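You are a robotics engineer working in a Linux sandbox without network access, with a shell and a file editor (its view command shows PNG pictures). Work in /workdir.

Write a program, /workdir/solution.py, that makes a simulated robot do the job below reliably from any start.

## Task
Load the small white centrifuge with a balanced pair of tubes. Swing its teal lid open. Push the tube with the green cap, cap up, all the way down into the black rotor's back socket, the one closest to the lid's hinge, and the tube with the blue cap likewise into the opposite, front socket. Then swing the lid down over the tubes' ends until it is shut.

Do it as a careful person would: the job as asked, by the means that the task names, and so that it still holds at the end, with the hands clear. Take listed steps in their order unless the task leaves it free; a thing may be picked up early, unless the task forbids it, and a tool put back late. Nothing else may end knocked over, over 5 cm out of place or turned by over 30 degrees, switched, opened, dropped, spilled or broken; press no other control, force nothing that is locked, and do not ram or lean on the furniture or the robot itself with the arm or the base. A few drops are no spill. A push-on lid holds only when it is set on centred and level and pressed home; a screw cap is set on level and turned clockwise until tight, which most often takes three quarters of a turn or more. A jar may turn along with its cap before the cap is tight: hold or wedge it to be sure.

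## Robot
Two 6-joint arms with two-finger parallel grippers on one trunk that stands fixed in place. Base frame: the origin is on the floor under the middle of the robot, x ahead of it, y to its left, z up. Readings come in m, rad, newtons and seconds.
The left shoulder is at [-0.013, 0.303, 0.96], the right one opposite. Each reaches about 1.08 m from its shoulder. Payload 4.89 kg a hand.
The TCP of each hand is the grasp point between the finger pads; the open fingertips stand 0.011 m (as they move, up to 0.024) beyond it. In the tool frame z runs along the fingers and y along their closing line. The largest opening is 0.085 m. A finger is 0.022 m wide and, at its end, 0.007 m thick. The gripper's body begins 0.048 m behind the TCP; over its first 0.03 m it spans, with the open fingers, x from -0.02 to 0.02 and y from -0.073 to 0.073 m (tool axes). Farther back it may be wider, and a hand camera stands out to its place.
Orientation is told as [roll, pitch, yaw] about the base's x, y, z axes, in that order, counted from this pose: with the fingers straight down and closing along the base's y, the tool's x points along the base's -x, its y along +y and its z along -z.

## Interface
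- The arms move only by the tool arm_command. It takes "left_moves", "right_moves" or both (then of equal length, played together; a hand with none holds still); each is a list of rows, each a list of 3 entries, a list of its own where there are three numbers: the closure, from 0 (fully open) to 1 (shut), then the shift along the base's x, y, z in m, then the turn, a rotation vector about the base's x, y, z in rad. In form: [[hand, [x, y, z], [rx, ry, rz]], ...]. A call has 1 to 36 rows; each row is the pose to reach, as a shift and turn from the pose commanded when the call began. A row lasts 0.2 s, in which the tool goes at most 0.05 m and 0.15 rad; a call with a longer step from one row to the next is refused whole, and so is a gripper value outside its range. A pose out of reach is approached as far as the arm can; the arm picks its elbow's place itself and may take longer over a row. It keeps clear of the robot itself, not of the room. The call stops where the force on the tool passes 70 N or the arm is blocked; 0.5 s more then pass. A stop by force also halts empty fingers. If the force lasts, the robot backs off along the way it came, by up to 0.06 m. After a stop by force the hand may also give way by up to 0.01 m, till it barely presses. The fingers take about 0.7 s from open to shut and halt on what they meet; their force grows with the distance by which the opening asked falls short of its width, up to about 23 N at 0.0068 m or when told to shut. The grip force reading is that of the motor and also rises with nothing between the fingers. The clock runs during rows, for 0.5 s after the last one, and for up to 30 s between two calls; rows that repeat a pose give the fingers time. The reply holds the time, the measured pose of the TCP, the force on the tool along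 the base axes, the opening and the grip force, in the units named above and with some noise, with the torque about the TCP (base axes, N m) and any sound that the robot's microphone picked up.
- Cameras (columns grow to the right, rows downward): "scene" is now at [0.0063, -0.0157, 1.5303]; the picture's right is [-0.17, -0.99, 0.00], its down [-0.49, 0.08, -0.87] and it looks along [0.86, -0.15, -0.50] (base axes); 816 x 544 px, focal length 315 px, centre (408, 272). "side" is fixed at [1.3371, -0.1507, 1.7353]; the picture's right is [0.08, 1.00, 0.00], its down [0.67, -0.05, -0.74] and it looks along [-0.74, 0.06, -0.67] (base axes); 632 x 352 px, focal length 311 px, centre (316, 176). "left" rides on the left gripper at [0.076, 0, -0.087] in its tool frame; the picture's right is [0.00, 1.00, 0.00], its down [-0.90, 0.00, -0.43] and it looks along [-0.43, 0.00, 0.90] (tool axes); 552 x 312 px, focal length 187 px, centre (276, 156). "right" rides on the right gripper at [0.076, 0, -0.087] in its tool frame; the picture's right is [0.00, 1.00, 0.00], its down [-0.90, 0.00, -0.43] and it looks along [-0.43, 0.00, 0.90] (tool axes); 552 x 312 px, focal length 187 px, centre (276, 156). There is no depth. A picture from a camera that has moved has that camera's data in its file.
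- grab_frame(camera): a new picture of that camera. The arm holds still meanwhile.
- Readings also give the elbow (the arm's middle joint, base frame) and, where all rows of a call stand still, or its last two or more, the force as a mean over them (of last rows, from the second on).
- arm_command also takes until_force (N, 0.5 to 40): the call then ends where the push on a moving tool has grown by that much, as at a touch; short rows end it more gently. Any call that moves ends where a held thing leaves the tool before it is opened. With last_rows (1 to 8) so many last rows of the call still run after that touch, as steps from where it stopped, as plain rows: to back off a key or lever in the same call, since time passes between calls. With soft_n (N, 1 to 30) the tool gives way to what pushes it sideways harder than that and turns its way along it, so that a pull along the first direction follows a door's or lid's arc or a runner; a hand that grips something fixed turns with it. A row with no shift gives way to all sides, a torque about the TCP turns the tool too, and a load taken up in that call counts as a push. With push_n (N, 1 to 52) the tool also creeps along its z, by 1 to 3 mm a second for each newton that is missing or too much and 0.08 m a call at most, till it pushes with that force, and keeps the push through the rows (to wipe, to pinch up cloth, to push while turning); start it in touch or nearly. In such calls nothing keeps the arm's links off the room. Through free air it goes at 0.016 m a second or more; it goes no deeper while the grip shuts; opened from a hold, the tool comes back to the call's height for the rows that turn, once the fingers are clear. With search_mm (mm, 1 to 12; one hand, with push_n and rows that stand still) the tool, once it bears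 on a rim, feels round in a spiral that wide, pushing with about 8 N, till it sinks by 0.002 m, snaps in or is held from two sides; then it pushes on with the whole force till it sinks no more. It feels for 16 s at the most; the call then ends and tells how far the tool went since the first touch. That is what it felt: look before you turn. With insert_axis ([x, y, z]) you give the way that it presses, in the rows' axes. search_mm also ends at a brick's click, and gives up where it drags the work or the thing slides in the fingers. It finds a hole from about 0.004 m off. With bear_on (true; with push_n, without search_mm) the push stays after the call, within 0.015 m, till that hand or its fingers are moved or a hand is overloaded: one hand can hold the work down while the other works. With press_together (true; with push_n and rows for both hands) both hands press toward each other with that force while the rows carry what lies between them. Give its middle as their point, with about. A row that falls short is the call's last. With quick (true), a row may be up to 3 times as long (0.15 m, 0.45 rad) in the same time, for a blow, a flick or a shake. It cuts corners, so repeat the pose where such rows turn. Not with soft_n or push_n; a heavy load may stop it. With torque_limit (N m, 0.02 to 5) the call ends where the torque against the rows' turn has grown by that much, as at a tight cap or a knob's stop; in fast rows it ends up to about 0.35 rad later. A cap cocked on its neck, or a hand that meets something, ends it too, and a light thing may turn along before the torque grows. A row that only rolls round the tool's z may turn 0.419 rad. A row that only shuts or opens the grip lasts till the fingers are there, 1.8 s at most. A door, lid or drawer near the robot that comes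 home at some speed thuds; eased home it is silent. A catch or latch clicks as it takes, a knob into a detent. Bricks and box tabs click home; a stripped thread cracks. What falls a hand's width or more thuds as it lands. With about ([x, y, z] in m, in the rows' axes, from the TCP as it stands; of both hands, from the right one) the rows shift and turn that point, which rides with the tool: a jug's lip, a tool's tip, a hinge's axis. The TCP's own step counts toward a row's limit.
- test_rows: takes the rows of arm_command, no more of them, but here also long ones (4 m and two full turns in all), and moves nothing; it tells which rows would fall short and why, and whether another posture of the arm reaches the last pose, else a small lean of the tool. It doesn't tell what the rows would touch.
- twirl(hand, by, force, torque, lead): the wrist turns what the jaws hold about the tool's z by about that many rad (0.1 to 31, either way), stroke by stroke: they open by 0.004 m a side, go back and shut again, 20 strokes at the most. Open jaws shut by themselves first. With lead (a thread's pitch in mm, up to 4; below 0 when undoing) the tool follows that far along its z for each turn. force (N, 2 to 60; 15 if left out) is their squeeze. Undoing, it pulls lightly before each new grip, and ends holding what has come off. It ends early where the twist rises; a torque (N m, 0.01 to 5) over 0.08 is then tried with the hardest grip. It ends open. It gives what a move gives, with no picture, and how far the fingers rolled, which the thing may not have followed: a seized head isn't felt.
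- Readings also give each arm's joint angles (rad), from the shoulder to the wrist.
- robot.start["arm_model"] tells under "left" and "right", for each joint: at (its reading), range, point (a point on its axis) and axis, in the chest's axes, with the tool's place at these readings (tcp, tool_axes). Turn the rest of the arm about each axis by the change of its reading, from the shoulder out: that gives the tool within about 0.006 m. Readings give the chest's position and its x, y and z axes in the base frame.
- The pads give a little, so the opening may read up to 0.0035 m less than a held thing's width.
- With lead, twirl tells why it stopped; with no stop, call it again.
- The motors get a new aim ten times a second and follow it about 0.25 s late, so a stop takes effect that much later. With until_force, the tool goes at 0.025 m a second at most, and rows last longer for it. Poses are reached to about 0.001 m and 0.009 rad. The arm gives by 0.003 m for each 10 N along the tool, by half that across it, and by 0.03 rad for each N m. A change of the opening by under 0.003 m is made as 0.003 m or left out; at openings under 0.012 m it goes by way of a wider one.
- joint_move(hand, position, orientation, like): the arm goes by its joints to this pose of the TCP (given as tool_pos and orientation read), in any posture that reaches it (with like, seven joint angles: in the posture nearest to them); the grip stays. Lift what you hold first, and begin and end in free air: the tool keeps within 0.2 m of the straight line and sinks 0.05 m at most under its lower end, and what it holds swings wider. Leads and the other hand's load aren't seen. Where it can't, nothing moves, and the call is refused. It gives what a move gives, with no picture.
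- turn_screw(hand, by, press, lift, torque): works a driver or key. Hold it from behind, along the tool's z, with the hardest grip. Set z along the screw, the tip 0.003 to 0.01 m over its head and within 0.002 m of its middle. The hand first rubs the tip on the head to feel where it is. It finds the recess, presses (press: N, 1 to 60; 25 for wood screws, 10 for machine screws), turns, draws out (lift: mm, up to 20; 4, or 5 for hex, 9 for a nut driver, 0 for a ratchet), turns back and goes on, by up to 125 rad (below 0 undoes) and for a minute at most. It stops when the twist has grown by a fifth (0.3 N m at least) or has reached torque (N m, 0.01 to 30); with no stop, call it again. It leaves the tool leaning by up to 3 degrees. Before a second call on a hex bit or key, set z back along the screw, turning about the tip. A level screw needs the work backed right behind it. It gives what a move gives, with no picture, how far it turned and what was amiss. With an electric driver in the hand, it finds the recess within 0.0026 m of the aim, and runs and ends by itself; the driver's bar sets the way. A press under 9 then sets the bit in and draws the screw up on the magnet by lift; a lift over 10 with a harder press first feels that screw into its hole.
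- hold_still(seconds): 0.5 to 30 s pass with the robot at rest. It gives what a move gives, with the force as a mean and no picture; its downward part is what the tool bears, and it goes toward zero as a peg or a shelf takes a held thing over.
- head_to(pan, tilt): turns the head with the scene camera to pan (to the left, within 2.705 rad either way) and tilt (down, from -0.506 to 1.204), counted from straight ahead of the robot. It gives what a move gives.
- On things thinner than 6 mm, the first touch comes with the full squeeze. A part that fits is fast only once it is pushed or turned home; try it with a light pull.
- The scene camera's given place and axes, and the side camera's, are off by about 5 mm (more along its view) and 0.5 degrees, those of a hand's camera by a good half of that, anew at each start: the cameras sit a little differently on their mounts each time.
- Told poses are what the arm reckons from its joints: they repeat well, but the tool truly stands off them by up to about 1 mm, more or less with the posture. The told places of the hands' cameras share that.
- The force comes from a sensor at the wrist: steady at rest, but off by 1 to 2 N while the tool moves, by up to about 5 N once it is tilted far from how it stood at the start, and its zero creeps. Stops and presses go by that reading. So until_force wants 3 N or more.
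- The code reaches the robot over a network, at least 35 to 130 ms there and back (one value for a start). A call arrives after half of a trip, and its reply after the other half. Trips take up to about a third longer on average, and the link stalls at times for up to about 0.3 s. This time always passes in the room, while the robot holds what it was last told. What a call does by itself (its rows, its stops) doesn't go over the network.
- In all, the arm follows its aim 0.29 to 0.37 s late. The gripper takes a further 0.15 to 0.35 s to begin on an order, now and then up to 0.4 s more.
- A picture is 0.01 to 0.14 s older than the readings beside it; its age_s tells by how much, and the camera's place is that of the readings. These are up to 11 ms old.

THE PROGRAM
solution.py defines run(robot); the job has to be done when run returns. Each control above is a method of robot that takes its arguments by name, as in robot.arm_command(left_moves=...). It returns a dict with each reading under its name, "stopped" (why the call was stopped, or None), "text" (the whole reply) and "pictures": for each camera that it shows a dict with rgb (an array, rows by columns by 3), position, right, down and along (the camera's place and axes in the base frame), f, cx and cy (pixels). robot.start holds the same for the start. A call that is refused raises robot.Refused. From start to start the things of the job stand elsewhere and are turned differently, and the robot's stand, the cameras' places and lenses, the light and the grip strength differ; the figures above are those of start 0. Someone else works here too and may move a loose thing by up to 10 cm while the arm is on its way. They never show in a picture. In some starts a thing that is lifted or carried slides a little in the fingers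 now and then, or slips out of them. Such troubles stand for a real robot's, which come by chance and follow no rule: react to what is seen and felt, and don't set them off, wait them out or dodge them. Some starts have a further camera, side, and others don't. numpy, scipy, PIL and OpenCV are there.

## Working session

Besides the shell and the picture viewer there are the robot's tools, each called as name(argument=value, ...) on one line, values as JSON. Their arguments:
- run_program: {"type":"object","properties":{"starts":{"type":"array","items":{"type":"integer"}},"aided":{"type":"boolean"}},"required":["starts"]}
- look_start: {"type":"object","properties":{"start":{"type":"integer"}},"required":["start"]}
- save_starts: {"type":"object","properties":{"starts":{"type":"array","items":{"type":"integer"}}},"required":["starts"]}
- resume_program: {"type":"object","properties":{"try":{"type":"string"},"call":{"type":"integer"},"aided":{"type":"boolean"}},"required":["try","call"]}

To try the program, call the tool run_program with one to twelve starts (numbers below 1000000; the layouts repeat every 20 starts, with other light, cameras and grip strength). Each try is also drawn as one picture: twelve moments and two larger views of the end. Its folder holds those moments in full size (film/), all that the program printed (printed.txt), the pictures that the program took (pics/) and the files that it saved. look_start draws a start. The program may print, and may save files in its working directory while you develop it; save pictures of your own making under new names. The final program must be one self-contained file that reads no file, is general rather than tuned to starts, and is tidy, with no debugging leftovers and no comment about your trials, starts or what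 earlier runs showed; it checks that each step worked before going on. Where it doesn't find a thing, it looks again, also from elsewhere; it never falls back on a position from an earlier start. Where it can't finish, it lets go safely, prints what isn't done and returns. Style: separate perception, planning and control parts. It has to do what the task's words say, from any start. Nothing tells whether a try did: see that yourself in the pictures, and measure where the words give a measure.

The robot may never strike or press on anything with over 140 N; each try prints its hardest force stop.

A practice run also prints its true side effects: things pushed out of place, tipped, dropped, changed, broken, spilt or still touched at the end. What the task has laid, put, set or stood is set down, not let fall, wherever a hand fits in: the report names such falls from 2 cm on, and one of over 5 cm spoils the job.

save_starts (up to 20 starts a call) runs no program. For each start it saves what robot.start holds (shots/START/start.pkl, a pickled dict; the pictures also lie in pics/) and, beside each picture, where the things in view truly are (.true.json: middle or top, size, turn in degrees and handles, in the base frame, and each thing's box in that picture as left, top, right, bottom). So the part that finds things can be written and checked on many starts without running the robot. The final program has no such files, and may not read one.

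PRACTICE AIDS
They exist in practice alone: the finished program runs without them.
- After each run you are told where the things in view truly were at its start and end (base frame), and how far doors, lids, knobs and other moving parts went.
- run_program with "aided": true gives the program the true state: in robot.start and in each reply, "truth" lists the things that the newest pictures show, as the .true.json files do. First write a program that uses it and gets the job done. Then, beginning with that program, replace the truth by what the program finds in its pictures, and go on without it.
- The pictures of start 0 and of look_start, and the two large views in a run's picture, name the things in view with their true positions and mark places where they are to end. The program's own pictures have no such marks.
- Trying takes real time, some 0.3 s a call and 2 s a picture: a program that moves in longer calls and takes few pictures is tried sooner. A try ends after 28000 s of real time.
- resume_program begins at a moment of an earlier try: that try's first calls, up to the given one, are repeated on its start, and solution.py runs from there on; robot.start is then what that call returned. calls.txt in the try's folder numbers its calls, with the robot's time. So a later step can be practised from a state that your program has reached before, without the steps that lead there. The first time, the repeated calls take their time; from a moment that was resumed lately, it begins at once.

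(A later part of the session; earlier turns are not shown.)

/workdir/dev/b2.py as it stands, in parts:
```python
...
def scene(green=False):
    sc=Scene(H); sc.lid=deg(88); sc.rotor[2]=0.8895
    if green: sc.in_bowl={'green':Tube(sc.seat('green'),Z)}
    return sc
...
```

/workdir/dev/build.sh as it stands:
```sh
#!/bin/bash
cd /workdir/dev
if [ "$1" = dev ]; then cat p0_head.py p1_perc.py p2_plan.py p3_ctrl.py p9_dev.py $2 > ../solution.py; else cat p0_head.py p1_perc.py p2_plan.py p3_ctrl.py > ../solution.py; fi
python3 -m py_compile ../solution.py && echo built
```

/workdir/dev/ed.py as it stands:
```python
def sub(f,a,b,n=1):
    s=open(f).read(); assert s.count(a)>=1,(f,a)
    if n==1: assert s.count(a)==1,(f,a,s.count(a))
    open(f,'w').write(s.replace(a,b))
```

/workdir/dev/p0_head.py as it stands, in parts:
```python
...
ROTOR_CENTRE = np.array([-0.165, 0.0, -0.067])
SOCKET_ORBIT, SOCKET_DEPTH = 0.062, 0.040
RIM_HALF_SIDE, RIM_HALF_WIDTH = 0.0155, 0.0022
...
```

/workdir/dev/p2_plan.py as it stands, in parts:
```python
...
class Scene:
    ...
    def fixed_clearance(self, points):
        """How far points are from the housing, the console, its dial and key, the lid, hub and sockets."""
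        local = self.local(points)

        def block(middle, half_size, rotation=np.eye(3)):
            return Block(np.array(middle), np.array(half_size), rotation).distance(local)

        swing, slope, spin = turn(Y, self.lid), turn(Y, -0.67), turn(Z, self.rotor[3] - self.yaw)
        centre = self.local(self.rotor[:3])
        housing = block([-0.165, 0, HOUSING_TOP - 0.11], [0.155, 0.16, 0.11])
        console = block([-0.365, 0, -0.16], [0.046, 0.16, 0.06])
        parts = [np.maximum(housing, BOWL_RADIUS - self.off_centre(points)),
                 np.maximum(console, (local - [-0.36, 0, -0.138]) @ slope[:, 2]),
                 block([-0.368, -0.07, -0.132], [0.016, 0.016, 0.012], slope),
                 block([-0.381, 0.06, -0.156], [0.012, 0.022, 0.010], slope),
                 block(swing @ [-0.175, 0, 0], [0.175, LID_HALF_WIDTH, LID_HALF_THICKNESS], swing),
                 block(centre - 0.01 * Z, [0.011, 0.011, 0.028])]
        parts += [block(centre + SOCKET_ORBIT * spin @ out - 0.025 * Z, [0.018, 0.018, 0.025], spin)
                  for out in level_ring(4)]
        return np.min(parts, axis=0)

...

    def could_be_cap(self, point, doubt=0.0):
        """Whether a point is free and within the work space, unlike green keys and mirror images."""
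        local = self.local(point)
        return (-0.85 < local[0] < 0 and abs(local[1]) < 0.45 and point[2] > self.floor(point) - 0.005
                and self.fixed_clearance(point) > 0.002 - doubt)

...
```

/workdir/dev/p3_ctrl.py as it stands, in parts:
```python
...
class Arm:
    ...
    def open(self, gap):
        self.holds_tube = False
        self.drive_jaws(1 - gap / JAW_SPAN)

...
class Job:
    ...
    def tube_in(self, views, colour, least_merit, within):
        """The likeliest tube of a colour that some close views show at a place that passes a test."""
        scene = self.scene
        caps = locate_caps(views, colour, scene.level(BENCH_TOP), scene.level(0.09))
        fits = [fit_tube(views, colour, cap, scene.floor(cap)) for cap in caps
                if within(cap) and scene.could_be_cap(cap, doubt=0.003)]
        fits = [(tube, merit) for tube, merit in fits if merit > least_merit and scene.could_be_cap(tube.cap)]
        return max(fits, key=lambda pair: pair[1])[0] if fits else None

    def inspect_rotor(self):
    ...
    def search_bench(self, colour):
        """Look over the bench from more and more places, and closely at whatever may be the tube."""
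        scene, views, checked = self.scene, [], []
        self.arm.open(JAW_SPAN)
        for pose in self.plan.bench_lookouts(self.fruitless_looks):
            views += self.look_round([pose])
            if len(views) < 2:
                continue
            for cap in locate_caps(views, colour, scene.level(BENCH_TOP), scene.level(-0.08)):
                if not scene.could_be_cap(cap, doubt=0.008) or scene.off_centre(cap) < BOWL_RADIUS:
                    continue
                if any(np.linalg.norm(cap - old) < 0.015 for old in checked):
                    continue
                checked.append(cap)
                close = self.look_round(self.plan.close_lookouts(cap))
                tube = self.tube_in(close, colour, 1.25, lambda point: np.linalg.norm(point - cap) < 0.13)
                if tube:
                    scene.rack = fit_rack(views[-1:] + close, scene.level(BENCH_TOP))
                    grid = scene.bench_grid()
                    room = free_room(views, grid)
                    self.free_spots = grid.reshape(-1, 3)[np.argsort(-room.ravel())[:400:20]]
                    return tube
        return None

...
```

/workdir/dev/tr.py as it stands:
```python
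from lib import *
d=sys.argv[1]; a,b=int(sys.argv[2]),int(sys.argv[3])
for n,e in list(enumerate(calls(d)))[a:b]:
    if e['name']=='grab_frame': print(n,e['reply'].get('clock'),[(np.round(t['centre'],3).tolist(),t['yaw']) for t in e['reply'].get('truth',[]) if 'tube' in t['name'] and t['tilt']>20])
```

run_program(starts=[76,0,1,12,17,18,5,9,14,3], aided=true)

```text
start 76: the program ran to its end; ended at 594 s after 256 calls; force stops 0; side effects: none; picture: runs/030_start76/film.png
truly, at the start (base frame, m): centrifuge lid middle [0.885, -0.15, 0.957], turned to -0.0 degrees (shut 0.0, open 95.0); suspension tube middle [0.565, -0.19, 0.787], turned 180.0 degrees; suspension tube middle [0.565, -0.07, 0.787], turned 180.0 degrees
truly, at the end (base frame, m): centrifuge lid middle [0.885, -0.15, 0.957], turned to 0.0 degrees (shut 0.0, open 95.0); suspension tube middle [0.942, -0.151, 0.892], turned 135.0 degrees; suspension tube middle [0.819, -0.15, 0.892], turned 89.0 degrees; centrifuge timer dial middle [0.677, -0.22, 0.826], turned to 0.0 degrees (shut 0.0, open 120.0); suspension tube middle [0.565, -0.151, 0.787], turned 164.0 degrees; centrifuge start key middle [0.664, -0.09, 0.802], slid to -0.0 (shut 0.0, open 0.003); suspension tube middle [0.565, -0.11, 0.787], turned -171.0 degrees; spin rack middle [0.565, -0.13, 0.76], turned -90.0 degrees; mortar middle [0.7, -0.43, 0.785], turned 180.0 degrees; centrifuge power switch middle [0.8, 0.018, 0.795], turned to -7.0 degrees (shut -7.0, open 7.0); pestle middle [0.45, -0.41, 0.759], turned -70.0 degrees
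truly, parts that move: centrifuge lid turns from 0 (shut) to 95 (open) degrees: -0 at the start, -0 to 88.6 on the way, 0 at the end; centrifuge timer dial turns from 0 (shut) to 120 (open) degrees: 0 at the start, 0 to 0 on the way, 0 at the end; centrifuge start key slides from 0 (shut) to 3 (open) mm: -0 at the start, -0 to -0 on the way, -0 at the end; centrifuge power switch turns from -7 (shut) to 7 (open) degrees: -7 at the start, -7 to -7 on the way, -7 at the end; planetary mill timer dial turns from 0 (shut) to 120 (open) degrees: 0 at the start, 0 to 0 on the way, 0 at the end; centrifuge rotor turns from 0 (shut) to 360 (open) degrees: 0 at the start, -0.5 to 0 on the way, -0.5 at the end; milling pedestal second drawer slides from 0 (shut) to 330 (open) mm: 0 at the start, 0 to 0 on the way, 0 at the end
DROP 0 18 -0.439

start 0: the program ran to its end; ended at 305 s after 156 calls; force stops 0; side effects: none; picture: runs/030_start0/film.png
truly, at the start (base frame, m): centrifuge lid middle [0.935, -0.15, 0.957], turned to -0.0 degrees (shut 0.0, open 95.0); suspension tube middle [0.594, -0.19, 0.787], turned 180.0 degrees; suspension tube middle [0.594, -0.07, 0.787], turned 180.0 degrees
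truly, at the end (base frame, m): centrifuge lid middle [0.935, -0.15, 0.957], turned to 0.0 degrees (shut 0.0, open 95.0); suspension tube middle [0.992, -0.151, 0.892], turned 104.0 degrees; suspension tube middle [0.868, -0.149, 0.892], turned 89.0 degrees; centrifuge timer dial middle [0.727, -0.22, 0.826], turned to 0.0 degrees (shut 0.0, open 120.0); suspension tube middle [0.594, -0.15, 0.787], turned 162.0 degrees; centrifuge start key middle [0.714, -0.09, 0.802], slid to -0.0 (shut 0.0, open 0.003); suspension tube middle [0.594, -0.11, 0.787], turned -170.0 degrees; spin rack middle [0.594, -0.13, 0.76], turned -90.0 degrees; mortar middle [0.75, -0.43, 0.785], turned 180.0 degrees; pestle middle [0.5, -0.41, 0.759], turned -70.0 degrees
truly, parts that move: centrifuge lid turns from 0 (shut) to 95 (open) degrees: -0 at the start, -0 to 82.4 on the way, 0 at the end; centrifuge timer dial turns from 0 (shut) to 120 (open) degrees: 0 at the start, 0 to 0 on the way, 0 at the end; centrifuge start key slides from 0 (shut) to 3 (open) mm: -0 at the start, -0 to -0 on the way, -0 at the end; planetary mill timer dial turns from 0 (shut) to 120 (open) degrees: 0 at the start, 0 to 0 on the way, 0 at the end; centrifuge rotor turns from 0 (shut) to 360 (open) degrees: 0 at the start, 0 to 0 on the way, -0 at the end; milling pedestal second drawer slides from 0 (shut) to 330 (open) mm: 0 at the start, 0 to 0 on the way, 0 at the end; centrifuge power switch turns from -7 (shut) to 7 (open) degrees: -7 at the start, -7 to -7 on the way, -7 at the end
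DROP 0 2 -0.501

start 1: the program ran to its end; ended at 469 s after 218 calls; force stops 0; side effects: none; picture: runs/030_start1/film.png
truly, at the start (base frame, m): centrifuge lid middle [0.885, -0.05, 0.957], turned to -0.0 degrees (shut 0.0, open 95.0); suspension tube middle [0.47, -0.05, 0.787], turned 180.0 degrees; suspension tube middle [0.47, 0.07, 0.787], turned 180.0 degrees
truly, at the end (base frame, m): centrifuge lid middle [0.885, -0.05, 0.957], turned to 0.0 degrees (shut 0.0, open 95.0); suspension tube middle [0.941, -0.05, 0.892], turned 91.0 degrees; suspension tube middle [0.818, -0.051, 0.892], turned -87.0 degrees; centrifuge timer dial middle [0.677, -0.12, 0.826], turned to 0.0 degrees (shut 0.0, open 120.0); centrifuge start key middle [0.664, 0.01, 0.802], slid to -0.0 (shut 0.0, open 0.003); suspension tube middle [0.465, -0.009, 0.787], turned 169.0 degrees; suspension tube middle [0.468, 0.03, 0.787], turned -172.0 degrees; spin rack middle [0.467, 0.01, 0.76], turned -91.0 degrees; mortar middle [0.7, -0.33, 0.785], turned 180.0 degrees; pestle middle [0.45, -0.31, 0.759], turned -70.0 degrees
truly, parts that move: centrifuge lid turns from 0 (shut) to 95 (open) degrees: -0 at the start, -0 to 86 on the way, 0 at the end; centrifuge timer dial turns from 0 (shut) to 120 (open) degrees: 0 at the start, 0 to 0 on the way, 0 at the end; centrifuge start key slides from 0 (shut) to 3 (open) mm: -0 at the start, -0 to -0 on the way, -0 at the end; planetary mill timer dial turns from 0 (shut) to 120 (open) degrees: 0 at the start, 0 to 0 on the way, 0 at the end; centrifuge rotor turns from 0 (shut) to 360 (open) degrees: 0 at the start, 0 to 1 on the way, 0.3 at the end; milling pedestal second drawer slides from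 0 (shut) to 330 (open) mm: 0 at the start, 0 to 0 on the way, 0 at the end; centrifuge power switch turns from -7 (shut) to 7 (open) degrees: -7 at the start, -7 to -7 on the way, -7 at the end; planetary mill start key slides from 0 (shut) to 3 (open) mm: -0 at the start, -0 to -0 on the way, -0 at the end
DROP 1 22 -0.381

start 12: the program ran to its end; ended at 439 s after 216 calls; force stops 0; side effects: tube on the floor; picture: runs/030_start12/film.png
truly, at the start (base frame, m): centrifuge lid middle [0.885, -0.1, 0.957], turned to -0.0 degrees (shut 0.0, open 95.0); suspension tube middle [0.615, -0.14, 0.787], turned 180.0 degrees; suspension tube middle [0.615, -0.02, 0.787], turned 180.0 degrees
truly, at the end (base frame, m): centrifuge lid middle [1.04, -0.1, 1.117], turned to 88.3 degrees (shut 0.0, open 95.0); suspension tube middle [0.941, -0.101, 0.892], turned -100.0 degrees; centrifuge back socket top [0.942, -0.1, 0.85], turned -89.0 degrees; suspension tube middle [0.782, 0.43, 0.011], turned 89.0 degrees; centrifuge start key middle [0.664, -0.04, 0.802], slid to -0.0 (shut 0.0, open 0.003); suspension tube middle [0.615, -0.061, 0.787], turned -173.0 degrees; suspension tube middle [0.615, -0.1, 0.787], turned 162.0 degrees; planetary mill timer dial middle [0.617, 0.29, 0.833], turned to 0.0 degrees (shut 0.0, open 120.0); centrifuge timer dial middle [0.677, -0.17, 0.826], turned to 0.0 degrees (shut 0.0, open 120.0); spin rack middle [0.615, -0.08, 0.76], turned -90.0 degrees; centrifuge rotor middle [0.88, -0.1, 0.851], turned to 0.7 degrees (shut 0.0, open 360.0); grinding ball middle [0.447, 0.218, 0.754], turned 180.0 degrees; grinding ball middle [0.413, 0.218, 0.754], turned 180.0 degrees; ball dish middle [0.43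, 0.231, 0.752], turned 80.0 degrees; grinding ball middle [0.43, 0.25, 0.754], turned 180.0 degrees
truly, parts that move: centrifuge lid turns from 0 (shut) to 95 (open) degrees: -0 at the start, -0 to 88.3 on the way, 88.3 at the end; centrifuge timer dial turns from 0 (shut) to 120 (open) degrees: 0 at the start, 0 to 0 on the way, 0 at the end; centrifuge start key slides from 0 (shut) to 3 (open) mm: -0 at the start, -0 to -0 on the way, -0 at the end; planetary mill timer dial turns from 0 (shut) to 120 (open) degrees: 0 at the start, 0 to 0 on the way, 0 at the end; powder bench breaker lever turns from -28 (shut) to 28 (open) degrees: 28 at the start, 28 to 28 on the way, 28 at the end; powder bench breaker test key slides from 0 (shut) to 3 (open) mm: -0 at the start, -0 to -0 on the way, -0 at the end; centrifuge rotor turns from 0 (shut) to 360 (open) degrees: 0 at the start, 0 to 0.7 on the way, 0.7 at the end; milling pedestal second drawer slides from 0 (shut) to 330 (open) mm: 0 at the start, 0 to 0 on the way, 0 at the end
DROP 1 20 -0.349
Stopped: the blue tube wasn't found. Not done: load the blue tube, shut the lid.

start 17: the program ran to its end; ended at 590 s after 268 calls; force stops 0; side effects: none; picture: runs/030_start17/film.png
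truly, at the start (base frame, m): centrifuge lid middle [0.885, 0.15, 0.957], turned to -0.0 degrees (shut 0.0, open 95.0); suspension tube middle [0.47, 0.03, 0.787], turned 180.0 degrees; suspension tube middle [0.47, 0.15, 0.787], turned 180.0 degrees
truly, at the end (base frame, m): centrifuge lid middle [0.885, 0.15, 0.957], turned to -0.0 degrees (shut 0.0, open 95.0); suspension tube middle [0.943, 0.148, 0.892], turned -103.0 degrees; suspension tube middle [0.818, 0.151, 0.892], turned -136.0 degrees; centrifuge timer dial middle [0.677, 0.08, 0.826], turned to -0.0 degrees (shut 0.0, open 120.0); centrifuge start key middle [0.664, 0.21, 0.802], slid to -0.0 (shut 0.0, open 0.003); suspension tube middle [0.469, 0.11, 0.787], turned -170.0 degrees; suspension tube middle [0.469, 0.07, 0.787], turned 163.0 degrees; spin rack middle [0.468, 0.089, 0.76], turned -89.0 degrees; planetary mill timer dial middle [0.617, 0.54, 0.833], turned to -0.0 degrees (shut 0.0, open 120.0)
truly, parts that move: centrifuge lid turns from 0 (shut) to 95 (open) degrees: -0 at the start, -0 to 88 on the way, -0 at the end; centrifuge timer dial turns from 0 (shut) to 120 (open) degrees: -0 at the start, -0 to -0 on the way, -0 at the end; centrifuge start key slides from 0 (shut) to 3 (open) mm: -0 at the start, -0 to -0 on the way, -0 at the end; planetary mill timer dial turns from 0 (shut) to 120 (open) degrees: -0 at the start, -0 to -0 on the way, -0 at the end; centrifuge rotor turns from 0 (shut) to 360 (open) degrees: 0 at the start, -1.2 to 0 on the way, -1.2 at the end; milling pedestal second drawer slides from 0 (shut) to 330 (open) mm: 0 at the start, 0 to 0 on the way, 0 at the end; centrifuge power switch turns from -7 (shut) to 7 (open) degrees: -7 at the start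, -7 to -7 on the way, -7 at the end; planetary mill start key slides from 0 (shut) to 3 (open) mm: -0 at the start, -0 to -0 on the way, -0 at the end
DROP 1 20 -0.445

start 18: the program ran to its end; ended at 438 s after 199 calls; force stops 0; side effects: none; picture: runs/030_start18/film.png
truly, at the start (base frame, m): centrifuge lid middle [0.885, -0.05, 0.957], turned to -0.0 degrees (shut 0.0, open 95.0); suspension tube middle [0.381, -0.09, 0.787], turned 180.0 degrees; suspension tube middle [0.381, 0.03, 0.787], turned 180.0 degrees
truly, at the end (base frame, m): centrifuge lid middle [0.885, -0.05, 0.957], turned to -0.0 degrees (shut 0.0, open 95.0); suspension tube middle [0.942, -0.05, 0.892], turned 72.0 degrees; suspension tube middle [0.816, -0.048, 0.892], turned 102.0 degrees; centrifuge timer dial middle [0.677, -0.12, 0.826], turned to 0.0 degrees (shut 0.0, open 120.0); centrifuge start key middle [0.664, 0.01, 0.802], slid to -0.0 (shut 0.0, open 0.003); suspension tube middle [0.381, -0.05, 0.787], turned 162.0 degrees; suspension tube middle [0.381, -0.01, 0.787], turned -170.0 degrees; spin rack middle [0.381, -0.03, 0.76], turned -90.0 degrees; mortar middle [0.7, -0.33, 0.785], turned 180.0 degrees; centrifuge power switch middle [0.8, 0.118, 0.795], turned to -7.0 degrees (shut -7.0, open 7.0); pestle middle [0.45, -0.31, 0.759], turned -70.0 degrees
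truly, parts that move: centrifuge lid turns from 0 (shut) to 95 (open) degrees: -0 at the start, -0 to 85.7 on the way, -0 at the end; centrifuge timer dial turns from 0 (shut) to 120 (open) degrees: 0 at the start, 0 to 0 on the way, 0 at the end; centrifuge start key slides from 0 (shut) to 3 (open) mm: -0 at the start, -0 to -0 on the way, -0 at the end; centrifuge power switch turns from -7 (shut) to 7 (open) degrees: -7 at the start, -7 to -7 on the way, -7 at the end; planetary mill timer dial turns from 0 (shut) to 120 (open) degrees: 0 at the start, 0 to 0 on the way, 0 at the end; centrifuge rotor turns from 0 (shut) to 360 (open) degrees: 0 at the start, -8.4 to 0 on the way, -2 at the end; milling pedestal second drawer slides from 0 (shut) to 330 (open) mm: 0 at the start, 0 to 0 on the way, 0 at the end; macro hardness tester power switch turns from -7 (shut) to 7 (open) degrees: -7 at the start, -7 to -7 on the way, -7 at the end
DROP 0 26 -0.362

start 5: the program ran to its end; ended at 454 s after 216 calls; force stops 0; side effects: none; picture: runs/030_start5/film.png
truly, at the start (base frame, m): centrifuge lid middle [0.885, -0.15, 0.957], turned to -0.0 degrees (shut 0.0, open 95.0); suspension tube middle [0.427, -0.19, 0.787], turned 180.0 degrees; suspension tube middle [0.427, -0.07, 0.787], turned 180.0 degrees
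truly, at the end (base frame, m): centrifuge lid middle [0.885, -0.15, 0.957], turned to -0.0 degrees (shut 0.0, open 95.0); suspension tube middle [0.942, -0.151, 0.892], turned 59.0 degrees; suspension tube middle [0.819, -0.151, 0.892], turned 101.0 degrees; centrifuge timer dial middle [0.677, -0.22, 0.826], turned to 0.0 degrees (shut 0.0, open 120.0); centrifuge start key middle [0.664, -0.09, 0.802], slid to -0.0 (shut 0.0, open 0.003); suspension tube middle [0.427, -0.15, 0.787], turned 162.0 degrees; suspension tube middle [0.427, -0.11, 0.787], turned -171.0 degrees; spin rack middle [0.427, -0.13, 0.76], turned -90.0 degrees; mortar middle [0.7, -0.43, 0.785], turned 180.0 degrees; pestle middle [0.45, -0.41, 0.759], turned -70.0 degrees
truly, parts that move: centrifuge lid turns from 0 (shut) to 95 (open) degrees: -0 at the start, -0 to 88 on the way, -0 at the end; centrifuge timer dial turns from 0 (shut) to 120 (open) degrees: 0 at the start, 0 to 0 on the way, 0 at the end; centrifuge start key slides from 0 (shut) to 3 (open) mm: -0 at the start, -0 to -0 on the way, -0 at the end; planetary mill timer dial turns from 0 (shut) to 120 (open) degrees: 0 at the start, 0 to 0 on the way, 0 at the end; powder bench breaker lever turns from -28 (shut) to 28 (open) degrees: 28 at the start, 28 to 28 on the way, 28 at the end; centrifuge rotor turns from 0 (shut) to 360 (open) degrees: 0 at the start, -0.5 to 0 on the way, -0.5 at the end; milling pedestal second drawer slides from 0 (shut) to 330 (open) mm: 0 at the start, 0 to 0 on the way, 0 at the end; centrifuge power switch turns from -7 (shut) to 7 (open) degrees: -7 at the start, -7 to -7 on the way, -7 at the end
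DROP 0 24 -0.404

start 9: the program ran to its end; ended at 400 s after 188 calls; force stops 0; side effects: none; picture: runs/030_start9/film.png
truly, at the start (base frame, m): centrifuge lid middle [0.885, -0.2, 0.957], turned to -0.0 degrees (shut 0.0, open 95.0); suspension tube middle [0.47, -0.334, 0.787], turned 180.0 degrees; suspension tube middle [0.47, -0.214, 0.787], turned 180.0 degrees
truly, at the end (base frame, m): centrifuge lid middle [0.885, -0.2, 0.957], turned to -0.0 degrees (shut 0.0, open 95.0); suspension tube middle [0.942, -0.203, 0.892], turned 164.0 degrees; suspension tube middle [0.818, -0.201, 0.892], turned 102.0 degrees; centrifuge timer dial middle [0.677, -0.27, 0.826], turned to 0.0 degrees (shut 0.0, open 120.0); centrifuge start key middle [0.664, -0.14, 0.802], slid to -0.0 (shut 0.0, open 0.003); suspension tube middle [0.469, -0.253, 0.787], turned -165.0 degrees; suspension tube middle [0.47, -0.294, 0.787], turned 162.0 degrees; spin rack middle [0.469, -0.274, 0.76], turned -90.0 degrees; mortar middle [0.7, -0.48, 0.785], turned 180.0 degrees; centrifuge power switch middle [0.8, -0.032, 0.795], turned to -7.0 degrees (shut -7.0, open 7.0); pestle middle [0.45, -0.46, 0.759], turned -70.0 degrees
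truly, parts that move: centrifuge lid turns from 0 (shut) to 95 (open) degrees: -0 at the start, -0 to 88.8 on the way, -0 at the end; centrifuge timer dial turns from 0 (shut) to 120 (open) degrees: 0 at the start, 0 to 0 on the way, 0 at the end; centrifuge start key slides from 0 (shut) to 3 (open) mm: -0 at the start, -0 to -0 on the way, -0 at the end; centrifuge power switch turns from -7 (shut) to 7 (open) degrees: -7 at the start, -7 to -7 on the way, -7 at the end; planetary mill timer dial turns from 0 (shut) to 120 (open) degrees: 0 at the start, 0 to 0 on the way, 0 at the end; centrifuge rotor turns from 0 (shut) to 360 (open) degrees: 0 at the start, -0.2 to 0.3 on the way, -0.2 at the end; milling pedestal second drawer slides from 0 (shut) to 330 (open) mm: 0 at the start, 0 to 0 on the way, 0 at the end
DROP 0 18 -0.532

start 14: the program ran to its end; ended at 320 s after 159 calls; force stops 0; side effects: none; picture: runs/030_start14/film.png
truly, at the start (base frame, m): centrifuge lid middle [0.885, -0.15, 0.957], turned to -0.0 degrees (shut 0.0, open 95.0); suspension tube middle [0.346, -0.19, 0.787], turned -180.0 degrees; suspension tube middle [0.346, -0.07, 0.787], turned -180.0 degrees
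truly, at the end (base frame, m): centrifuge lid middle [0.885, -0.15, 0.957], turned to -0.0 degrees (shut 0.0, open 95.0); suspension tube middle [0.942, -0.15, 0.892], turned 148.0 degrees; suspension tube middle [0.819, -0.15, 0.892], turned 100.0 degrees; centrifuge timer dial middle [0.677, -0.22, 0.826], turned to 0.0 degrees (shut 0.0, open 120.0); centrifuge start key middle [0.664, -0.09, 0.802], slid to -0.0 (shut 0.0, open 0.003); suspension tube middle [0.346, -0.15, 0.787], turned 162.0 degrees; suspension tube middle [0.346, -0.11, 0.787], turned -170.0 degrees; mortar middle [0.7, -0.43, 0.785], turned 180.0 degrees; spin rack middle [0.346, -0.13, 0.76], turned -90.0 degrees; pestle middle [0.45, -0.41, 0.759], turned -70.0 degrees
truly, parts that move: centrifuge lid turns from 0 (shut) to 95 (open) degrees: -0 at the start, -0 to 88.1 on the way, -0 at the end; centrifuge timer dial turns from 0 (shut) to 120 (open) degrees: 0 at the start, 0 to 0 on the way, 0 at the end; centrifuge start key slides from 0 (shut) to 3 (open) mm: -0 at the start, -0 to -0 on the way, -0 at the end; planetary mill timer dial turns from 0 (shut) to 120 (open) degrees: 0 at the start, 0 to 0 on the way, 0 at the end; centrifuge rotor turns from 0 (shut) to 360 (open) degrees: 0 at the start, 0 to 0.5 on the way, 0.5 at the end; milling pedestal second drawer slides from 0 (shut) to 330 (open) mm: 0 at the start, 0 to 0 on the way, 0 at the end
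DROP 0 16 -0.699

start 3: the program ran to its end; ended at 561 s after 264 calls; force stops 0; side effects: none; picture: runs/030_start3/film.png
truly, at the start (base frame, m): centrifuge lid middle [0.885, -0.1, 0.957], turned to -0.0 degrees (shut 0.0, open 95.0); suspension tube middle [0.342, -0.14, 0.787], turned 180.0 degrees; suspension tube middle [0.342, -0.02, 0.787], turned 180.0 degrees
truly, at the end (base frame, m): centrifuge lid middle [0.885, -0.1, 0.957], turned to 0.0 degrees (shut 0.0, open 95.0); suspension tube middle [0.941, -0.102, 0.892], turned -141.0 degrees; suspension tube middle [0.818, -0.1, 0.892], turned 102.0 degrees; centrifuge timer dial middle [0.677, -0.17, 0.826], turned to 0.0 degrees (shut 0.0, open 120.0); centrifuge start key middle [0.664, -0.04, 0.802], slid to -0.0 (shut 0.0, open 0.003); suspension tube middle [0.342, -0.1, 0.787], turned 162.0 degrees; suspension tube middle [0.342, -0.06, 0.787], turned -170.0 degrees; mortar middle [0.7, -0.38, 0.785], turned 180.0 degrees; spin rack middle [0.342, -0.08, 0.76], turned -90.0 degrees; pestle middle [0.45, -0.36, 0.759], turned -70.0 degrees
truly, parts that move: centrifuge lid turns from 0 (shut) to 95 (open) degrees: -0 at the start, -0 to 89.1 on the way, 0 at the end; centrifuge timer dial turns from 0 (shut) to 120 (open) degrees: 0 at the start, 0 to 0 on the way, 0 at the end; centrifuge start key slides from 0 (shut) to 3 (open) mm: -0 at the start, -0 to -0 on the way, -0 at the end; planetary mill timer dial turns from 0 (shut) to 120 (open) degrees: 0 at the start, 0 to 0 on the way, 0 at the end; centrifuge rotor turns from 0 (shut) to 360 (open) degrees: 0 at the start, -2 to 0.1 on the way, -2 at the end; milling pedestal second drawer slides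 from 0 (shut) to 330 (open) mm: 0 at the start, 0 to 0 on the way, 0 at the end; centrifuge power switch turns from -7 (shut) to 7 (open) degrees: -7 at the start, -7 to -7 on the way, -7 at the end
DROP 0 27 -0.36
```

```bash
cd /workdir/dev; python3 ev.py 030_start12 030_start76 030_start17 030_start3 030_start18| cut -c1-260; python3 rs.py ../runs/030_start12 84 100 | cut -c1-200; python3 tr.py 030_start12 84 130
```

```text
/030_start12 8 open_lid lid:88.5 
   34 inspect_rotor 41 search_bench g[ 0.616 -0.141  0.824](1.8) grip:22 52 pick 58 insert 60 push_home 
   63 inspect_rotor g[ 0.941 -0.102  0.929](1.5) g[ 0.98  -0.08   0.833][ 0.59  0.33 -0.73](0.7) 70 search_bench b[ 0.616 -0.021  0.824](1.9) grip:15 83 pick 89 insert 
   90 inspect_rotor g[ 0.941 -0.102  0.929](1.6) 97 search_bench 
   106 inspect_rotor g[ 0.94  -0.102  0.93 ](1.6) 113 search_bench 
   122 inspect_rotor g[ 0.941 -0.102  0.93 ](1.6) 130 search_bench 
   146 inspect_rotor g[ 0.941 -0.102  0.929](1.6) g[ 0.979 -0.079  0.834][ 0.59  0.35 -0.73](0.7) 153 search_bench b[0.595 0.231 0.803][ 0.06 -0.72  0.69](0.5) b[0.595 0.232 0.802][ 0.06 -0.72  0.69](0.5) 
   174 inspect_rotor g[ 0.94  -0.102  0.93 ](1.6) 181 search_bench 
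   190 inspect_rotor g[ 0.941 -0.102  0.929](1.6) 198 search_bench b[0.596 0.233 0.801][ 0.07 -0.73  0.68](0.5)
/030_start17 8 open_lid lid:88.2 
   34 inspect_rotor 41 search_bench g[0.47  0.031 0.823](1.9) grip:18 52 pick 58 insert 60 push_home 
   63 inspect_rotor g[0.942 0.15  0.928](1.6) 70 search_bench b[0.47  0.151 0.823](1.9) grip:15 81 pick 87 insert 
   88 inspect_rotor g[0.942 0.15  0.928](1.6) 95 search_bench b[0.523 0.134 0.75 ][-1.   -0.04 -0.  ](1.8) grip:-90 106 pick 112 set_down 
   116 inspect_rotor g[0.942 0.15  0.928](1.6) 124 search_bench b[0.523 0.235 0.75 ][-0.49 -0.87  0.  ](1.8) grip:55 135 pick 141 set_down !!141 stopped in row 22 (left hand): the held thing left the tool; the comma 
   142 inspect_rotor g[0.942 0.15  0.928](1.6) 149 search_bench b[0.537 0.195 0.75 ][0.39 0.92 0.  ](1.8) grip:55 160 pick 166 set_down !!166 stopped in row 6 (left hand): the held thing left the tool; the comman 
   167 inspect_rotor g[0.942 0.15  0.928](1.6) 175 search_bench b[0.561 0.25  0.75 ][0.38 0.92 0.  ](1.8) grip:55 186 pick 192 set_down 
   196 inspect_rotor g[0.942 0.15  0.928](1.6) 204 search_bench b[0.389 0.226 0.818](1.6) grip:15 215 pick 221 insert 223 push_home 
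   226 inspect_rotor g[0.942 0.149 0.928](1.6) b[0.818 0.152 0.929](1.8) 
   233 shut_lid lid:88.4 lid:-0.5
/030_start18 8 open_lid lid:85.5 
   34 inspect_rotor 41 search_bench g[ 0.38  -0.089  0.825](1.9) grip:28 52 pick 58 insert 
   59 inspect_rotor 66 search_bench g[ 0.521 -0.27   0.75 ][ 0.94 -0.35  0.  ](1.4) grip:55 77 pick 83 set_down 
   87 inspect_rotor 94 search_bench g[0.519 0.034 0.82 ](1.5) g[0.663 0.019 0.802][-0.65  0.37  0.66](1.3) grip:28 105 pick 111 insert 
   113 inspect_rotor g[ 0.941 -0.058  0.93 ](1.6) grip:25 120 pick 125 push_home 
   129 inspect_rotor g[ 0.941 -0.048  0.93 ](1.6) 136 search_bench b[0.38  0.031 0.825](1.9) grip:15 147 pick 153 insert 155 push_home 
   158 inspect_rotor g[ 0.941 -0.049  0.93 ](1.5) b[ 0.816 -0.046  0.931](1.8) 
   165 shut_lid lid:85.8 lid:-0.6
s/030_start3 8 open_lid lid:89.0 
   34 inspect_rotor 41 search_bench g[ 0.341 -0.141  0.824](1.9) grip:22 52 pick 58 insert 
   59 inspect_rotor 66 search_bench g[ 0.464 -0.116  0.752][ 1.   -0.05  0.  ](1.6) grip:55 77 pick 83 set_down !!83 stopped in row 5 (right hand): the held thing left the tool; the comma 
   84 inspect_rotor 91 search_bench g[ 0.473 -0.116  0.751][ 1.   -0.08  0.  ](1.6) grip:55 102 pick 108 set_down 
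   112 inspect_rotor 119 search_bench g[ 0.523 -0.007  0.819](1.7) g[ 0.663 -0.031  0.801][-0.63  0.4   0.67](1.3) grip:22 130 pick 136 insert !!136 stopped in row 12 (right hand): the held thing left the tool; the comm 
   137 inspect_rotor 144 search_bench g[ 0.528 -0.043  0.752][ 1.   -0.05  0.  ](1.5) grip:55 155 pick 161 set_down 
   165 inspect_rotor 172 search_bench g[ 0.497 -0.175  0.819](1.7) grip:22 183 pick 189 insert 191 push_home 
   194 inspect_rotor g[ 0.939 -0.1    0.929](1.5) 201 search_bench b[ 0.341 -0.021  0.824](1.9) grip:15 212 pick 218 insert 220 push_home 
   223 inspect_rotor g[ 0.939 -0.102  0.93 ](1.6) b[ 0.817 -0.1    0.93 ](1.7) 
   230 shut_lid lid:89.5 lid:-0.6
/030_start76 8 open_lid lid:88.9 
   34 inspect_rotor 41 search_bench g[ 0.565 -0.191  0.825](1.8) g[ 0.66  -0.101  0.808][-0.49 -0.45  0.75](1.3) grip:18 52 pick 58 insert !!58 stopped in row 9 (right hand): the held thing left the tool; the comma 
   59 inspect_rotor 67 search_bench g[ 0.616 -0.178  0.751][-0.18 -0.98 -0.  ](1.7) g[ 0.665 -0.1    0.802][-0.38 -0.54  0.75](1.3) g[ 0.641 -0.109  0.845][-0.42 -0.36  0.84](0.6) grip:None 78 nudge 
   83 inspect_rotor 90 search_bench g[ 0.658 -0.1    0.813][ 0.12 -0.59  0.79](0.8) g[ 0.666 -0.099  0.796][-0.21 -0.56  0.8 ](1.2) g[ 0.629 -0.305  0.751][ 0.14 -0.99  0.  ](1.7) grip:-104 115 pick 121 set_down 
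   126 inspect_rotor 134 search_bench g[ 0.41  -0.151  0.752][-0.52  0.86  0.  ](1.6) grip:-55 145 pick 151 set_down 
   155 inspect_rotor 163 search_bench g[ 0.455 -0.071  0.819](1.7) grip:18 174 pick 180 insert 182 push_home 
   185 inspect_rotor g[ 0.942 -0.151  0.929](1.6) 192 search_bench b[ 0.565 -0.071  0.824](1.9) grip:15 203 pick 209 insert 211 push_home 
   214 inspect_rotor g[ 0.942 -0.151  0.929](1.6) b[ 0.819 -0.151  0.93 ](1.7) 
   221 shut_lid lid:89.0 lid:-0.5
84 170 load_tubes/advance/pick/hover/move r 12 [ 0.6156 -0.0254  0.8799] F [-0.1 -0.5  0.1] w 0.0319  
85 171 load_tubes/advance/pick/feel r 3 [ 0.6156 -0.0252  0.8743] F [0.3 1.2 0. ] w 0.0319  
86   look right load_tubes/advance/pick/is_still_there
      spy refit_tube ['blue'] cap [ 0.6162 -0.0229  0.8242] axis [0. 0. 1.] 1.0 dt 0.0
87 174 load_tubes/advance/pick/feel r 12 [ 0.6151 -0.0212  0.8244] F [0.1 0.8 0.4] w 0.0319  
88 176 load_tubes/advance/pick/close/drive_jaws r 2 [ 0.6151 -0.0213  0.8244] F [0.1 0.7 0.6] w 0.0224  
89 182 load_tubes/advance/insert/move r 29 [ 0.8186 -0.102   0.9874] F [ 0.3  1.1 -1.1] w 0.0000  thud
90 184 load_tubes/inspect_rotor/open/drive_jaws r 2 [ 0.8186 -0.102   0.9874] F [ 0.2  1.  -1.2] w 0.0851  thud, thud
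91 189 load_tubes/inspect_rotor/look_round/look_from/move r 22 [ 0.8524 -0.0812  1.0001] F [-0.6  0.6 -0.1] w 0.0851  
92   look right load_tubes/inspect_rotor/look_round/look_from
93 193 load_tubes/inspect_rotor/look_round/look_from/move r 17 [ 0.8756 -0.1012  1.003 ] F [ 0.3  0.7 -0.6] w 0.0851  
94   look right load_tubes/inspect_rotor/look_round/look_from
95 197 load_tubes/inspect_rotor/look_round/look_from/move r 17 [ 0.8527 -0.1212  1.0007] F [ 0.3  0.8 -1. ] w 0.0851  
96   look right load_tubes/inspect_rotor/look_round/look_from
      spy fit_rotor [] [ 0.8808 -0.1018  0.8891  0.0156  0.    ] [0.93] [-0.4  1.   2.5  0.4  3.9  1.5] dt 0.2
      spy fit_tube ['green'] cap [ 0.9412 -0.1021  0.9287] axis [0. 0. 1.] 1.589 dt 0.3
97 199 load_tubes/search_bench/open/drive_jaws r 2 [ 0.8528 -0.1211  1.0007] F [-0.1  0.8 -1.3] w 0.0851  
98 206 load_tubes/search_bench/look_round/look_from/move r 31 [ 0.416  -0.0322  1.1175] F [ 0.1  0.9 -0.8] w 0.0851  
99   look right load_tubes/search_bench/look_round/look_from
100 208 load_tubes/search_bench/look_round/look_from/move r 9 [ 0.4158 -0.1721  1.117 ] F [-0.1  0.4 -0.5] w 0.0851  
86 None []
92 None [([0.782, 0.43, 0.011], 89.0)]
94 None [([0.782, 0.43, 0.011], 89.0)]
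96 None [([0.782, 0.43, 0.011], 89.0)]
99 None [([0.782, 0.43, 0.011], 89.0)]
101 None [([0.782, 0.43, 0.011], 89.0)]
103 None [([0.782, 0.43, 0.011], 89.0)]
105 None [([0.782, 0.43, 0.011], 89.0)]
108 None [([0.782, 0.43, 0.011], 89.0)]
110 None [([0.782, 0.43, 0.011], 89.0)]
112 None [([0.782, 0.43, 0.011], 89.0)]
115 None [([0.782, 0.43, 0.011], 89.0)]
117 None [([0.782, 0.43, 0.011], 89.0)]
119 None [([0.782, 0.43, 0.011], 89.0)]
121 None [([0.782, 0.43, 0.011], 89.0)]
125 None [([0.782, 0.43, 0.011], 89.0)]
127 None [([0.782, 0.43, 0.011], 89.0)]
129 None [([0.782, 0.43, 0.011], 89.0)]
```

```bash
cd /workdir/dev; python3 rs.py ../runs/028_start80 180 296 | grep -v 'look' | grep -v inspect_rotor | cut -c1-200; python3 rs.py ../runs/028_start80 84 88 | cut -c1-200
```

```text
180 412 load_tubes/advance/pick/open/drive_jaws r 2 [ 0.6681 -0.1056  0.8916] F [ 0.  -0.5 -0.5] w 0.0286  
181 415 load_tubes/advance/pick/hover/move r 13 [ 0.6532 -0.1128  0.8807] F [-1.1 -0.3  0. ] w 0.0286  
182 418 load_tubes/advance/pick/feel r 14 [ 0.6533 -0.1143  0.8173] F [-0.7 -0.8  0.4] w 0.0286  
      spy refit_tube ['blue'] cap [ 0.668  -0.1237  0.7507] axis [ 0.02 -1.    0.  ] 0.978 dt 0.0
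184 420 load_tubes/advance/pick/feel r 11 [ 0.6547 -0.114   0.8146] F [-0.6  0.6  2.3] w 0.0286 stopped in row 4 (right hand): the force on the tool changed 
185 421 load_tubes/advance/pick/release/open/drive_jaws r 2 [ 0.6537 -0.1142  0.8147] F [-0.8 -0.3  2.5] w 0.0286  
186 423 load_tubes/advance/pick/release/move r 6 [ 0.6535 -0.1142  0.8642] F [-0.9 -0.3 -0.3] w 0.0286  
      spy fit_rotor [] [ 0.9292 -0.1495  0.8891  0.0012  0.    ] [0.95] [ 2.6  0.   3.6  2.5 -3.2 -1. ] dt 0.3
      spy fit_tube ['green'] cap [ 0.99   -0.1493  0.9283] axis [0. 0. 1.] 1.56 dt 0.3
194 439 load_tubes/search_bench/open/drive_jaws r 2 [ 0.9005 -0.1698  1.0006] F [ 0.  -1.5 -0.3] w 0.0853  
      spy fit_tube ['blue'] cap [ 0.6666 -0.1247  0.752 ] axis [-0.05 -1.    0.  ] 1.703 dt 0.4
      spy fit_rack [] [ 0.5913 -0.1264  0.7395  1.5879  0.    ] dt 0.1
      spy grip_for [] None dt 8.1
      spy nudge_for [] {'position': array([ 0.6615, -0.1444,  0.773 ]), 'rotation': array([[-0.9986,  0.0536,  0.    ],
       [ 0.0536,  0.9986,  0.    ],
       [ 0.    ,  0.    , -1.    ]])} [ 0.0073  0.1358 -0.    ] dt 0.2
205 473 load_tubes/advance/nudge/close/drive_jaws r 2 [ 0.6659 -0.1041  0.8915] F [-0.6 -0.3 -0.2] w 0.0000  
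206 479 load_tubes/advance/nudge/hover/move r 23 [ 0.6613 -0.1441  0.8802] F [ 0.  -0.8 -0.2] w 0.0000  
207 484 load_tubes/advance/nudge/feel r 23 [ 0.6614 -0.144   0.7737] F [-0.4 -0.7  0.2] w 0.0000  
208 490 load_tubes/advance/nudge/feel r 29 [ 0.6686 -0.0087  0.7722] F [-0.2 -0.9 -0.8] w 0.0000  
209 492 load_tubes/advance/nudge/move r 6 [ 0.6687 -0.0087  0.8224] F [ 0.1 -0.8 -1. ] w 0.0000  
      spy fit_rotor [] [ 0.9291 -0.1493  0.8889  0.0017  0.    ] [0.94] [ 2.6 -0.   3.7  2.7 -3.3 -1.2] dt 0.3
      spy fit_tube ['green'] cap [ 0.9895 -0.1491  0.9289] axis [0. 0. 1.] 1.569 dt 0.3
217 512 load_tubes/search_bench/open/drive_jaws r 2 [ 0.9007 -0.1701  1.    ] F [ 0.  -0.5 -0.9] w 0.0853  
      spy fit_tube ['blue'] cap [0.6735 0.0117 0.7491] axis [-0.03 -1.    0.  ] 1.743 dt 0.4
      spy fit_rack [] [ 0.5913 -0.129   0.7405  1.5797  0.    ] dt 0.1
      spy grip_for [] at [0.6746 0.0466 0.7631] z [-0. -0. -1.] x [-0.03 -1.    0.  ] gap 0.042 slant -90 dt 0.4
230 540 load_tubes/advance/pick/open/drive_jaws r 2 [0.6819 0.0102 0.9508] F [-0.6 -1.1 -0.3] w 0.0422  
231 542 load_tubes/advance/pick/hover/move r 10 [0.6746 0.0465 0.8805] F [-0.3 -0.5  0.4] w 0.0422  
232 546 load_tubes/advance/pick/feel r 15 [0.6748 0.0468 0.8137] F [ 0.3 -0.3 -0.2] w 0.0422  
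      spy refit_tube ['blue'] cap [0.6737 0.012  0.7491] axis [-0.02 -1.    0.  ] 0.848 dt 0.0
234 549 load_tubes/advance/pick/feel r 12 [0.6741 0.0468 0.7628] F [-0.5 -1.1  0.4] w 0.0422  
235 551 load_tubes/advance/pick/close/drive_jaws r 2 [0.6743 0.0469 0.7642] F [-0.2 -1.4  2.5] w 0.0218  
      spy put_down [] at [ 0.4637 -0.194   0.767 ] z [ 0.  0. -1.] x [-0.5  -0.87  0.  ] gap 0.042 slant -90 dt 0.0
236 557 load_tubes/advance/set_down/move r 26 [ 0.4635 -0.1944  0.8055] F [-0.8 -0.3 -0.1] w 0.0218  
237 560 load_tubes/advance/set_down/feel r 12 [ 0.4639 -0.1944  0.764 ] F [ 0.4 -0.8  0.1] w 0.0218 stopped in row 11 (right hand): the force on the tool change 
238 562 load_tubes/advance/release/open/drive_jaws r 2 [ 0.4637 -0.1944  0.764 ] F [-0.1 -0.8 -0.2] w 0.0425  
239 563 load_tubes/advance/release/move r 6 [ 0.4638 -0.1943  0.814 ] F [ 0.  -0.8 -0.7] w 0.0425  
      spy fit_rotor [] [ 0.9293 -0.1495  0.8889  0.0015  0.    ] [0.93] [ 2.6 -0.1  3.7  3.  -3.3 -1.3] dt 0.3
      spy fit_tube ['green'] cap [ 0.9895 -0.1494  0.9289] axis [0. 0. 1.] 1.607 dt 0.3
247 581 load_tubes/search_bench/open/drive_jaws r 2 [ 0.9002 -0.1693  1.0001] F [-0.6 -0.6 -0.3] w 0.0847  
      spy fit_tube ['blue'] cap [ 0.4446 -0.2251  0.7499] axis [-0.49 -0.87 -0.  ] 1.804 dt 0.3
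      spy fit_rack [] [ 0.592  -0.1294  0.7394  1.5747 -0.    ] dt 0.1
      spy grip_for [] at [ 0.443  -0.2279  0.7661] z [ 0.28  0.5  -0.82] x [-0.4  -0.71 -0.57] gap 0.042 slant -55 dt 0.1
258 606 load_tubes/advance/pick/open/drive_jaws r 2 [ 0.4467 -0.2046  0.8917] F [ 0.5 -0.9 -0.2] w 0.0425  
259 610 load_tubes/advance/pick/hover/move r 16 [ 0.4375 -0.235   0.8806] F [-2.  -0.5  0.9] w 0.0425  
260 613 load_tubes/advance/pick/feel r 15 [ 0.4401 -0.2356  0.8138] F [-1.6 -0.2  0.4] w 0.0425  
      spy refit_tube ['blue'] cap [ 0.4457 -0.2225  0.7499] axis [-0.49 -0.87  0.  ] 1.0 dt 0.0
262 616 load_tubes/advance/pick/feel r 11 [ 0.4419 -0.2284  0.7658] F [-1.9  0.   0.9] w 0.0425  
263 619 load_tubes/advance/pick/close/drive_jaws r 2 [ 0.4422 -0.2285  0.7662] F [-1.8 -0.1  2.4] w 0.0221  
      spy put_down [] at [ 0.4802 -0.069   0.823 ] z [-0.82  0.   -0.57] x [-0.57  0.    0.82] gap 0.042 slant -55 dt 0.0
264 626 load_tubes/advance/set_down/move r 32 [ 0.4802 -0.0683  0.8623] F [ 0.6 -0.9  1.3] w 0.0221  
265 629 load_tubes/advance/set_down/feel r 12 [ 0.4806 -0.0691  0.8221] F [ 0.2 -1.1  2.5] w 0.0218 stopped in row 10 (right hand): the force on the tool change 
266 630 load_tubes/advance/release/open/drive_jaws r 2 [ 0.4806 -0.0691  0.8221] F [ 0.  -1.   1.7] w 0.0425  
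267 632 load_tubes/advance/release/move r 6 [ 0.4807 -0.0692  0.8722] F [ 0.  -1.3  1.8] w 0.0425  
      spy fit_rotor [] [ 0.9291 -0.1493  0.889   0.0008  0.    ] [0.92] [ 2.6 -0.1  3.7  3.2 -3.4 -1.4] dt 0.3
      spy fit_tube ['green'] cap [ 0.9893 -0.1491  0.929 ] axis [0. 0. 1.] 1.57 dt 0.3
275 652 load_tubes/search_bench/open/drive_jaws r 2 [ 0.9008 -0.1697  1.0009] F [ 0.  -0.9 -0.4] w 0.0847  
      spy fit_tube ['blue'] cap [ 0.4647 -0.0695  0.8184] axis [0. 0. 1.] 1.579 dt 0.2
      spy fit_rack [] [ 0.5914 -0.13    0.739   1.5911  0.    ] dt 0.1
      spy grip_for [] at [ 0.4647 -0.0695  0.8184] z [ 0.26  0.   -0.97] x [-0.97  0.   -0.26] gap 0.042 slant 15 dt 0.1
286 677 load_tubes/advance/pick/open/drive_jaws r 2 [ 0.471  -0.0494  0.8919] F [ 0.2 -1.1 -0.7] w 0.0425  
287 683 load_tubes/advance/pick/hover/move r 23 [ 0.4604 -0.0697  0.8804] F [-0.5 -0.5 -0.4] w 0.0425  
288 684 load_tubes/advance/pick/feel r 4 [ 0.4614 -0.0696  0.8674] F [-0.5 -0.2 -0.4] w 0.0425  
      spy refit_tube ['blue'] cap [ 0.4647 -0.0696  0.8184] axis [0. 0. 1.] 1.0 dt 0.0
290 687 load_tubes/advance/pick/feel r 11 [ 0.4646 -0.0694  0.8184] F [-0.5 -0.8 -0.9] w 0.0425  
291 690 load_tubes/advance/pick/close/drive_jaws r 2 [ 0.4646 -0.0694  0.8185] F [-0.6 -0.6 -0.5] w 0.0218  
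292 694 load_tubes/advance/insert/move r 20 [ 0.8669 -0.1495  0.9871] F [-0.6  0.3 -0.5] w 0.0218  
293 698 load_tubes/advance/insert/feel r 16 [ 0.8671 -0.1488  0.9285] F [-0.3 -0.6  1.2] w 0.0218 stopped in row 15 (right hand): the force on the tool change 
294 699 load_tubes/advance/push_home/feel r 10 [ 0.8669 -0.1488  0.9285] F [-0.5 -0.2  1.1] w 0.0218 stopped in row 4 (right hand): the force on the tool changed 
295 701 load_tubes/advance/release/open/drive_jaws r 2 [ 0.867  -0.1488  0.9284] F [-0.7 -0.3 -0.1] w 0.0425  
296 703 load_tubes/advance/release/move r 6 [ 0.867  -0.1489  0.9784] F [-0.9 -0.6 -0.8] w 0.0425  
84 174 load_tubes/advance/pick/feel r 11 [ 0.5925 -0.0693  0.8242] F [-1.3 -0.2  0.3] w 0.0425  
85 175 load_tubes/advance/pick/close/drive_jaws r 2 [ 0.5925 -0.0694  0.8243] F [-1.2 -0.4  0.4] w 0.0221  
86 181 load_tubes/advance/insert/move r 27 [ 0.867  -0.1494  0.9875] F [-0.3 -1.1 -0.6] w 0.0000  thud, thud
87 183 load_tubes/inspect_rotor/open/drive_jaws r 2 [ 0.8669 -0.1491  0.9874] F [-0.1 -0.9 -0.3] w 0.0853  
88 189 load_tubes/inspect_rotor/look_round/look_from/move r 22 [ 0.9004 -0.1299  0.9998] F [-0.1 -1.  -0.3] w 0.0853  
```

```bash
cd /workdir/dev; grep -n "START_KEY" p*.py; cat > /tmp/e.py <<'E'
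from ed import sub
sub('p0_head.py','''SOCKET_ORBIT, SOCKET_DEPTH''','''TIMER_DIAL, START_KEY = np.array([-0.368, -0.07, -0.132]), np.array([-0.381, 0.06, -0.156])
SOCKET_ORBIT, SOCKET_DEPTH''')
sub('p2_plan.py','block([-0.368, -0.07, -0.132], ','block(TIMER_DIAL, ')
sub('p2_plan.py','block([-0.381, 0.06, -0.156], ','block(START_KEY, ')
sub('p2_plan.py','''    def could_be_cap(self, point, doubt=0.0):
        """Whether a point is free and within the work space, unlike green keys and mirror images."""
        local = self.local(point)
''','''    def could_be_cap(self, point, colour, doubt=0.0):
        """Whether a point is free and within the work space, unlike the green key and mirror images."""
        local = self.local(point)
        if colour == "green" and np.linalg.norm(local - START_KEY) < 0.022 - doubt:
            return False
''')
sub('p3_ctrl.py','scene.could_be_cap(cap, doubt=0.003)]','scene.could_be_cap(cap, colour, doubt=0.003)]')
sub('p3_ctrl.py','''        fits = [(tube, merit) for tube, merit in fits if merit > least_merit and scene.could_be_cap(tube.cap)]
''','''        fits = [(tube, merit) for tube, merit in fits
                if merit > least_merit and scene.could_be_cap(tube.cap, colour)]
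''')
sub('p3_ctrl.py','scene.could_be_cap(cap, doubt=0.008)','scene.could_be_cap(cap, colour, doubt=0.008)')
E
PYTHONPATH=. python3 /tmp/e.py; grep -n could_be_cap p[0-3]*.py; awk 'length>110{print FILENAME": "FNR": "length}' p[0-3]*.py; ./build.sh
python3 - <<'E'
import ast,re
src=open('/workdir/solution.py').read(); t=ast.parse(src)
names=[n.name for n in ast.walk(t) if isinstance(n,(ast.FunctionDef,ast.ClassDef))]
names+=[x.id for n in t.body if isinstance(n,ast.Assign) for tg in n.targets for x in ast.walk(tg) if isinstance(x,ast.Name)]
names+=[a.asname or a.name for n in t.body if isinstance(n,(ast.Import,ast.ImportFrom)) for a in n.names]
print('used once only:',[n for n in names if len(re.findall(r'\b'+n+r'\b',src))<2])
print(len(src.splitlines()),'lines;', re.findall(r'.*(?:print\(|open\(|truth|pickle).*',src))
E
python3 -m pyflakes ../solution.py 2>&1 | head
```

```text
p2_plan.py:306:    def could_be_cap(self, point, colour, doubt=0.0):
p3_ctrl.py:260:                if within(cap) and scene.could_be_cap(cap, colour, doubt=0.003)]
p3_ctrl.py:262:                if merit > least_merit and scene.could_be_cap(tube.cap, colour)]
p3_ctrl.py:290:                if not scene.could_be_cap(cap, colour, doubt=0.008) or scene.off_centre(cap) < BOWL_RADIUS:
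built
used once only: ['run']
1549 lines; ['    def open(self, gap):', '        self.arm.open(max(self.arm.gap, self.plan.handle_gap() + 0.01 * (self.arm.gap > 0.014)))', '        self.arm.open(self.plan.handle_gap())', '        self.arm.open(self.plan.handle_gap())', '        self.arm.open(JAW_SPAN)', '        self.arm.open(JAW_SPAN)', '        arm.open(grip.gap)', '        self.arm.open(gap)', '        print(f"Stopped: {trouble}. Not done: {\', \'.join(job.left_to_do()) or \'nothing\'}.")']
python3.13: No module named pyflakes
```

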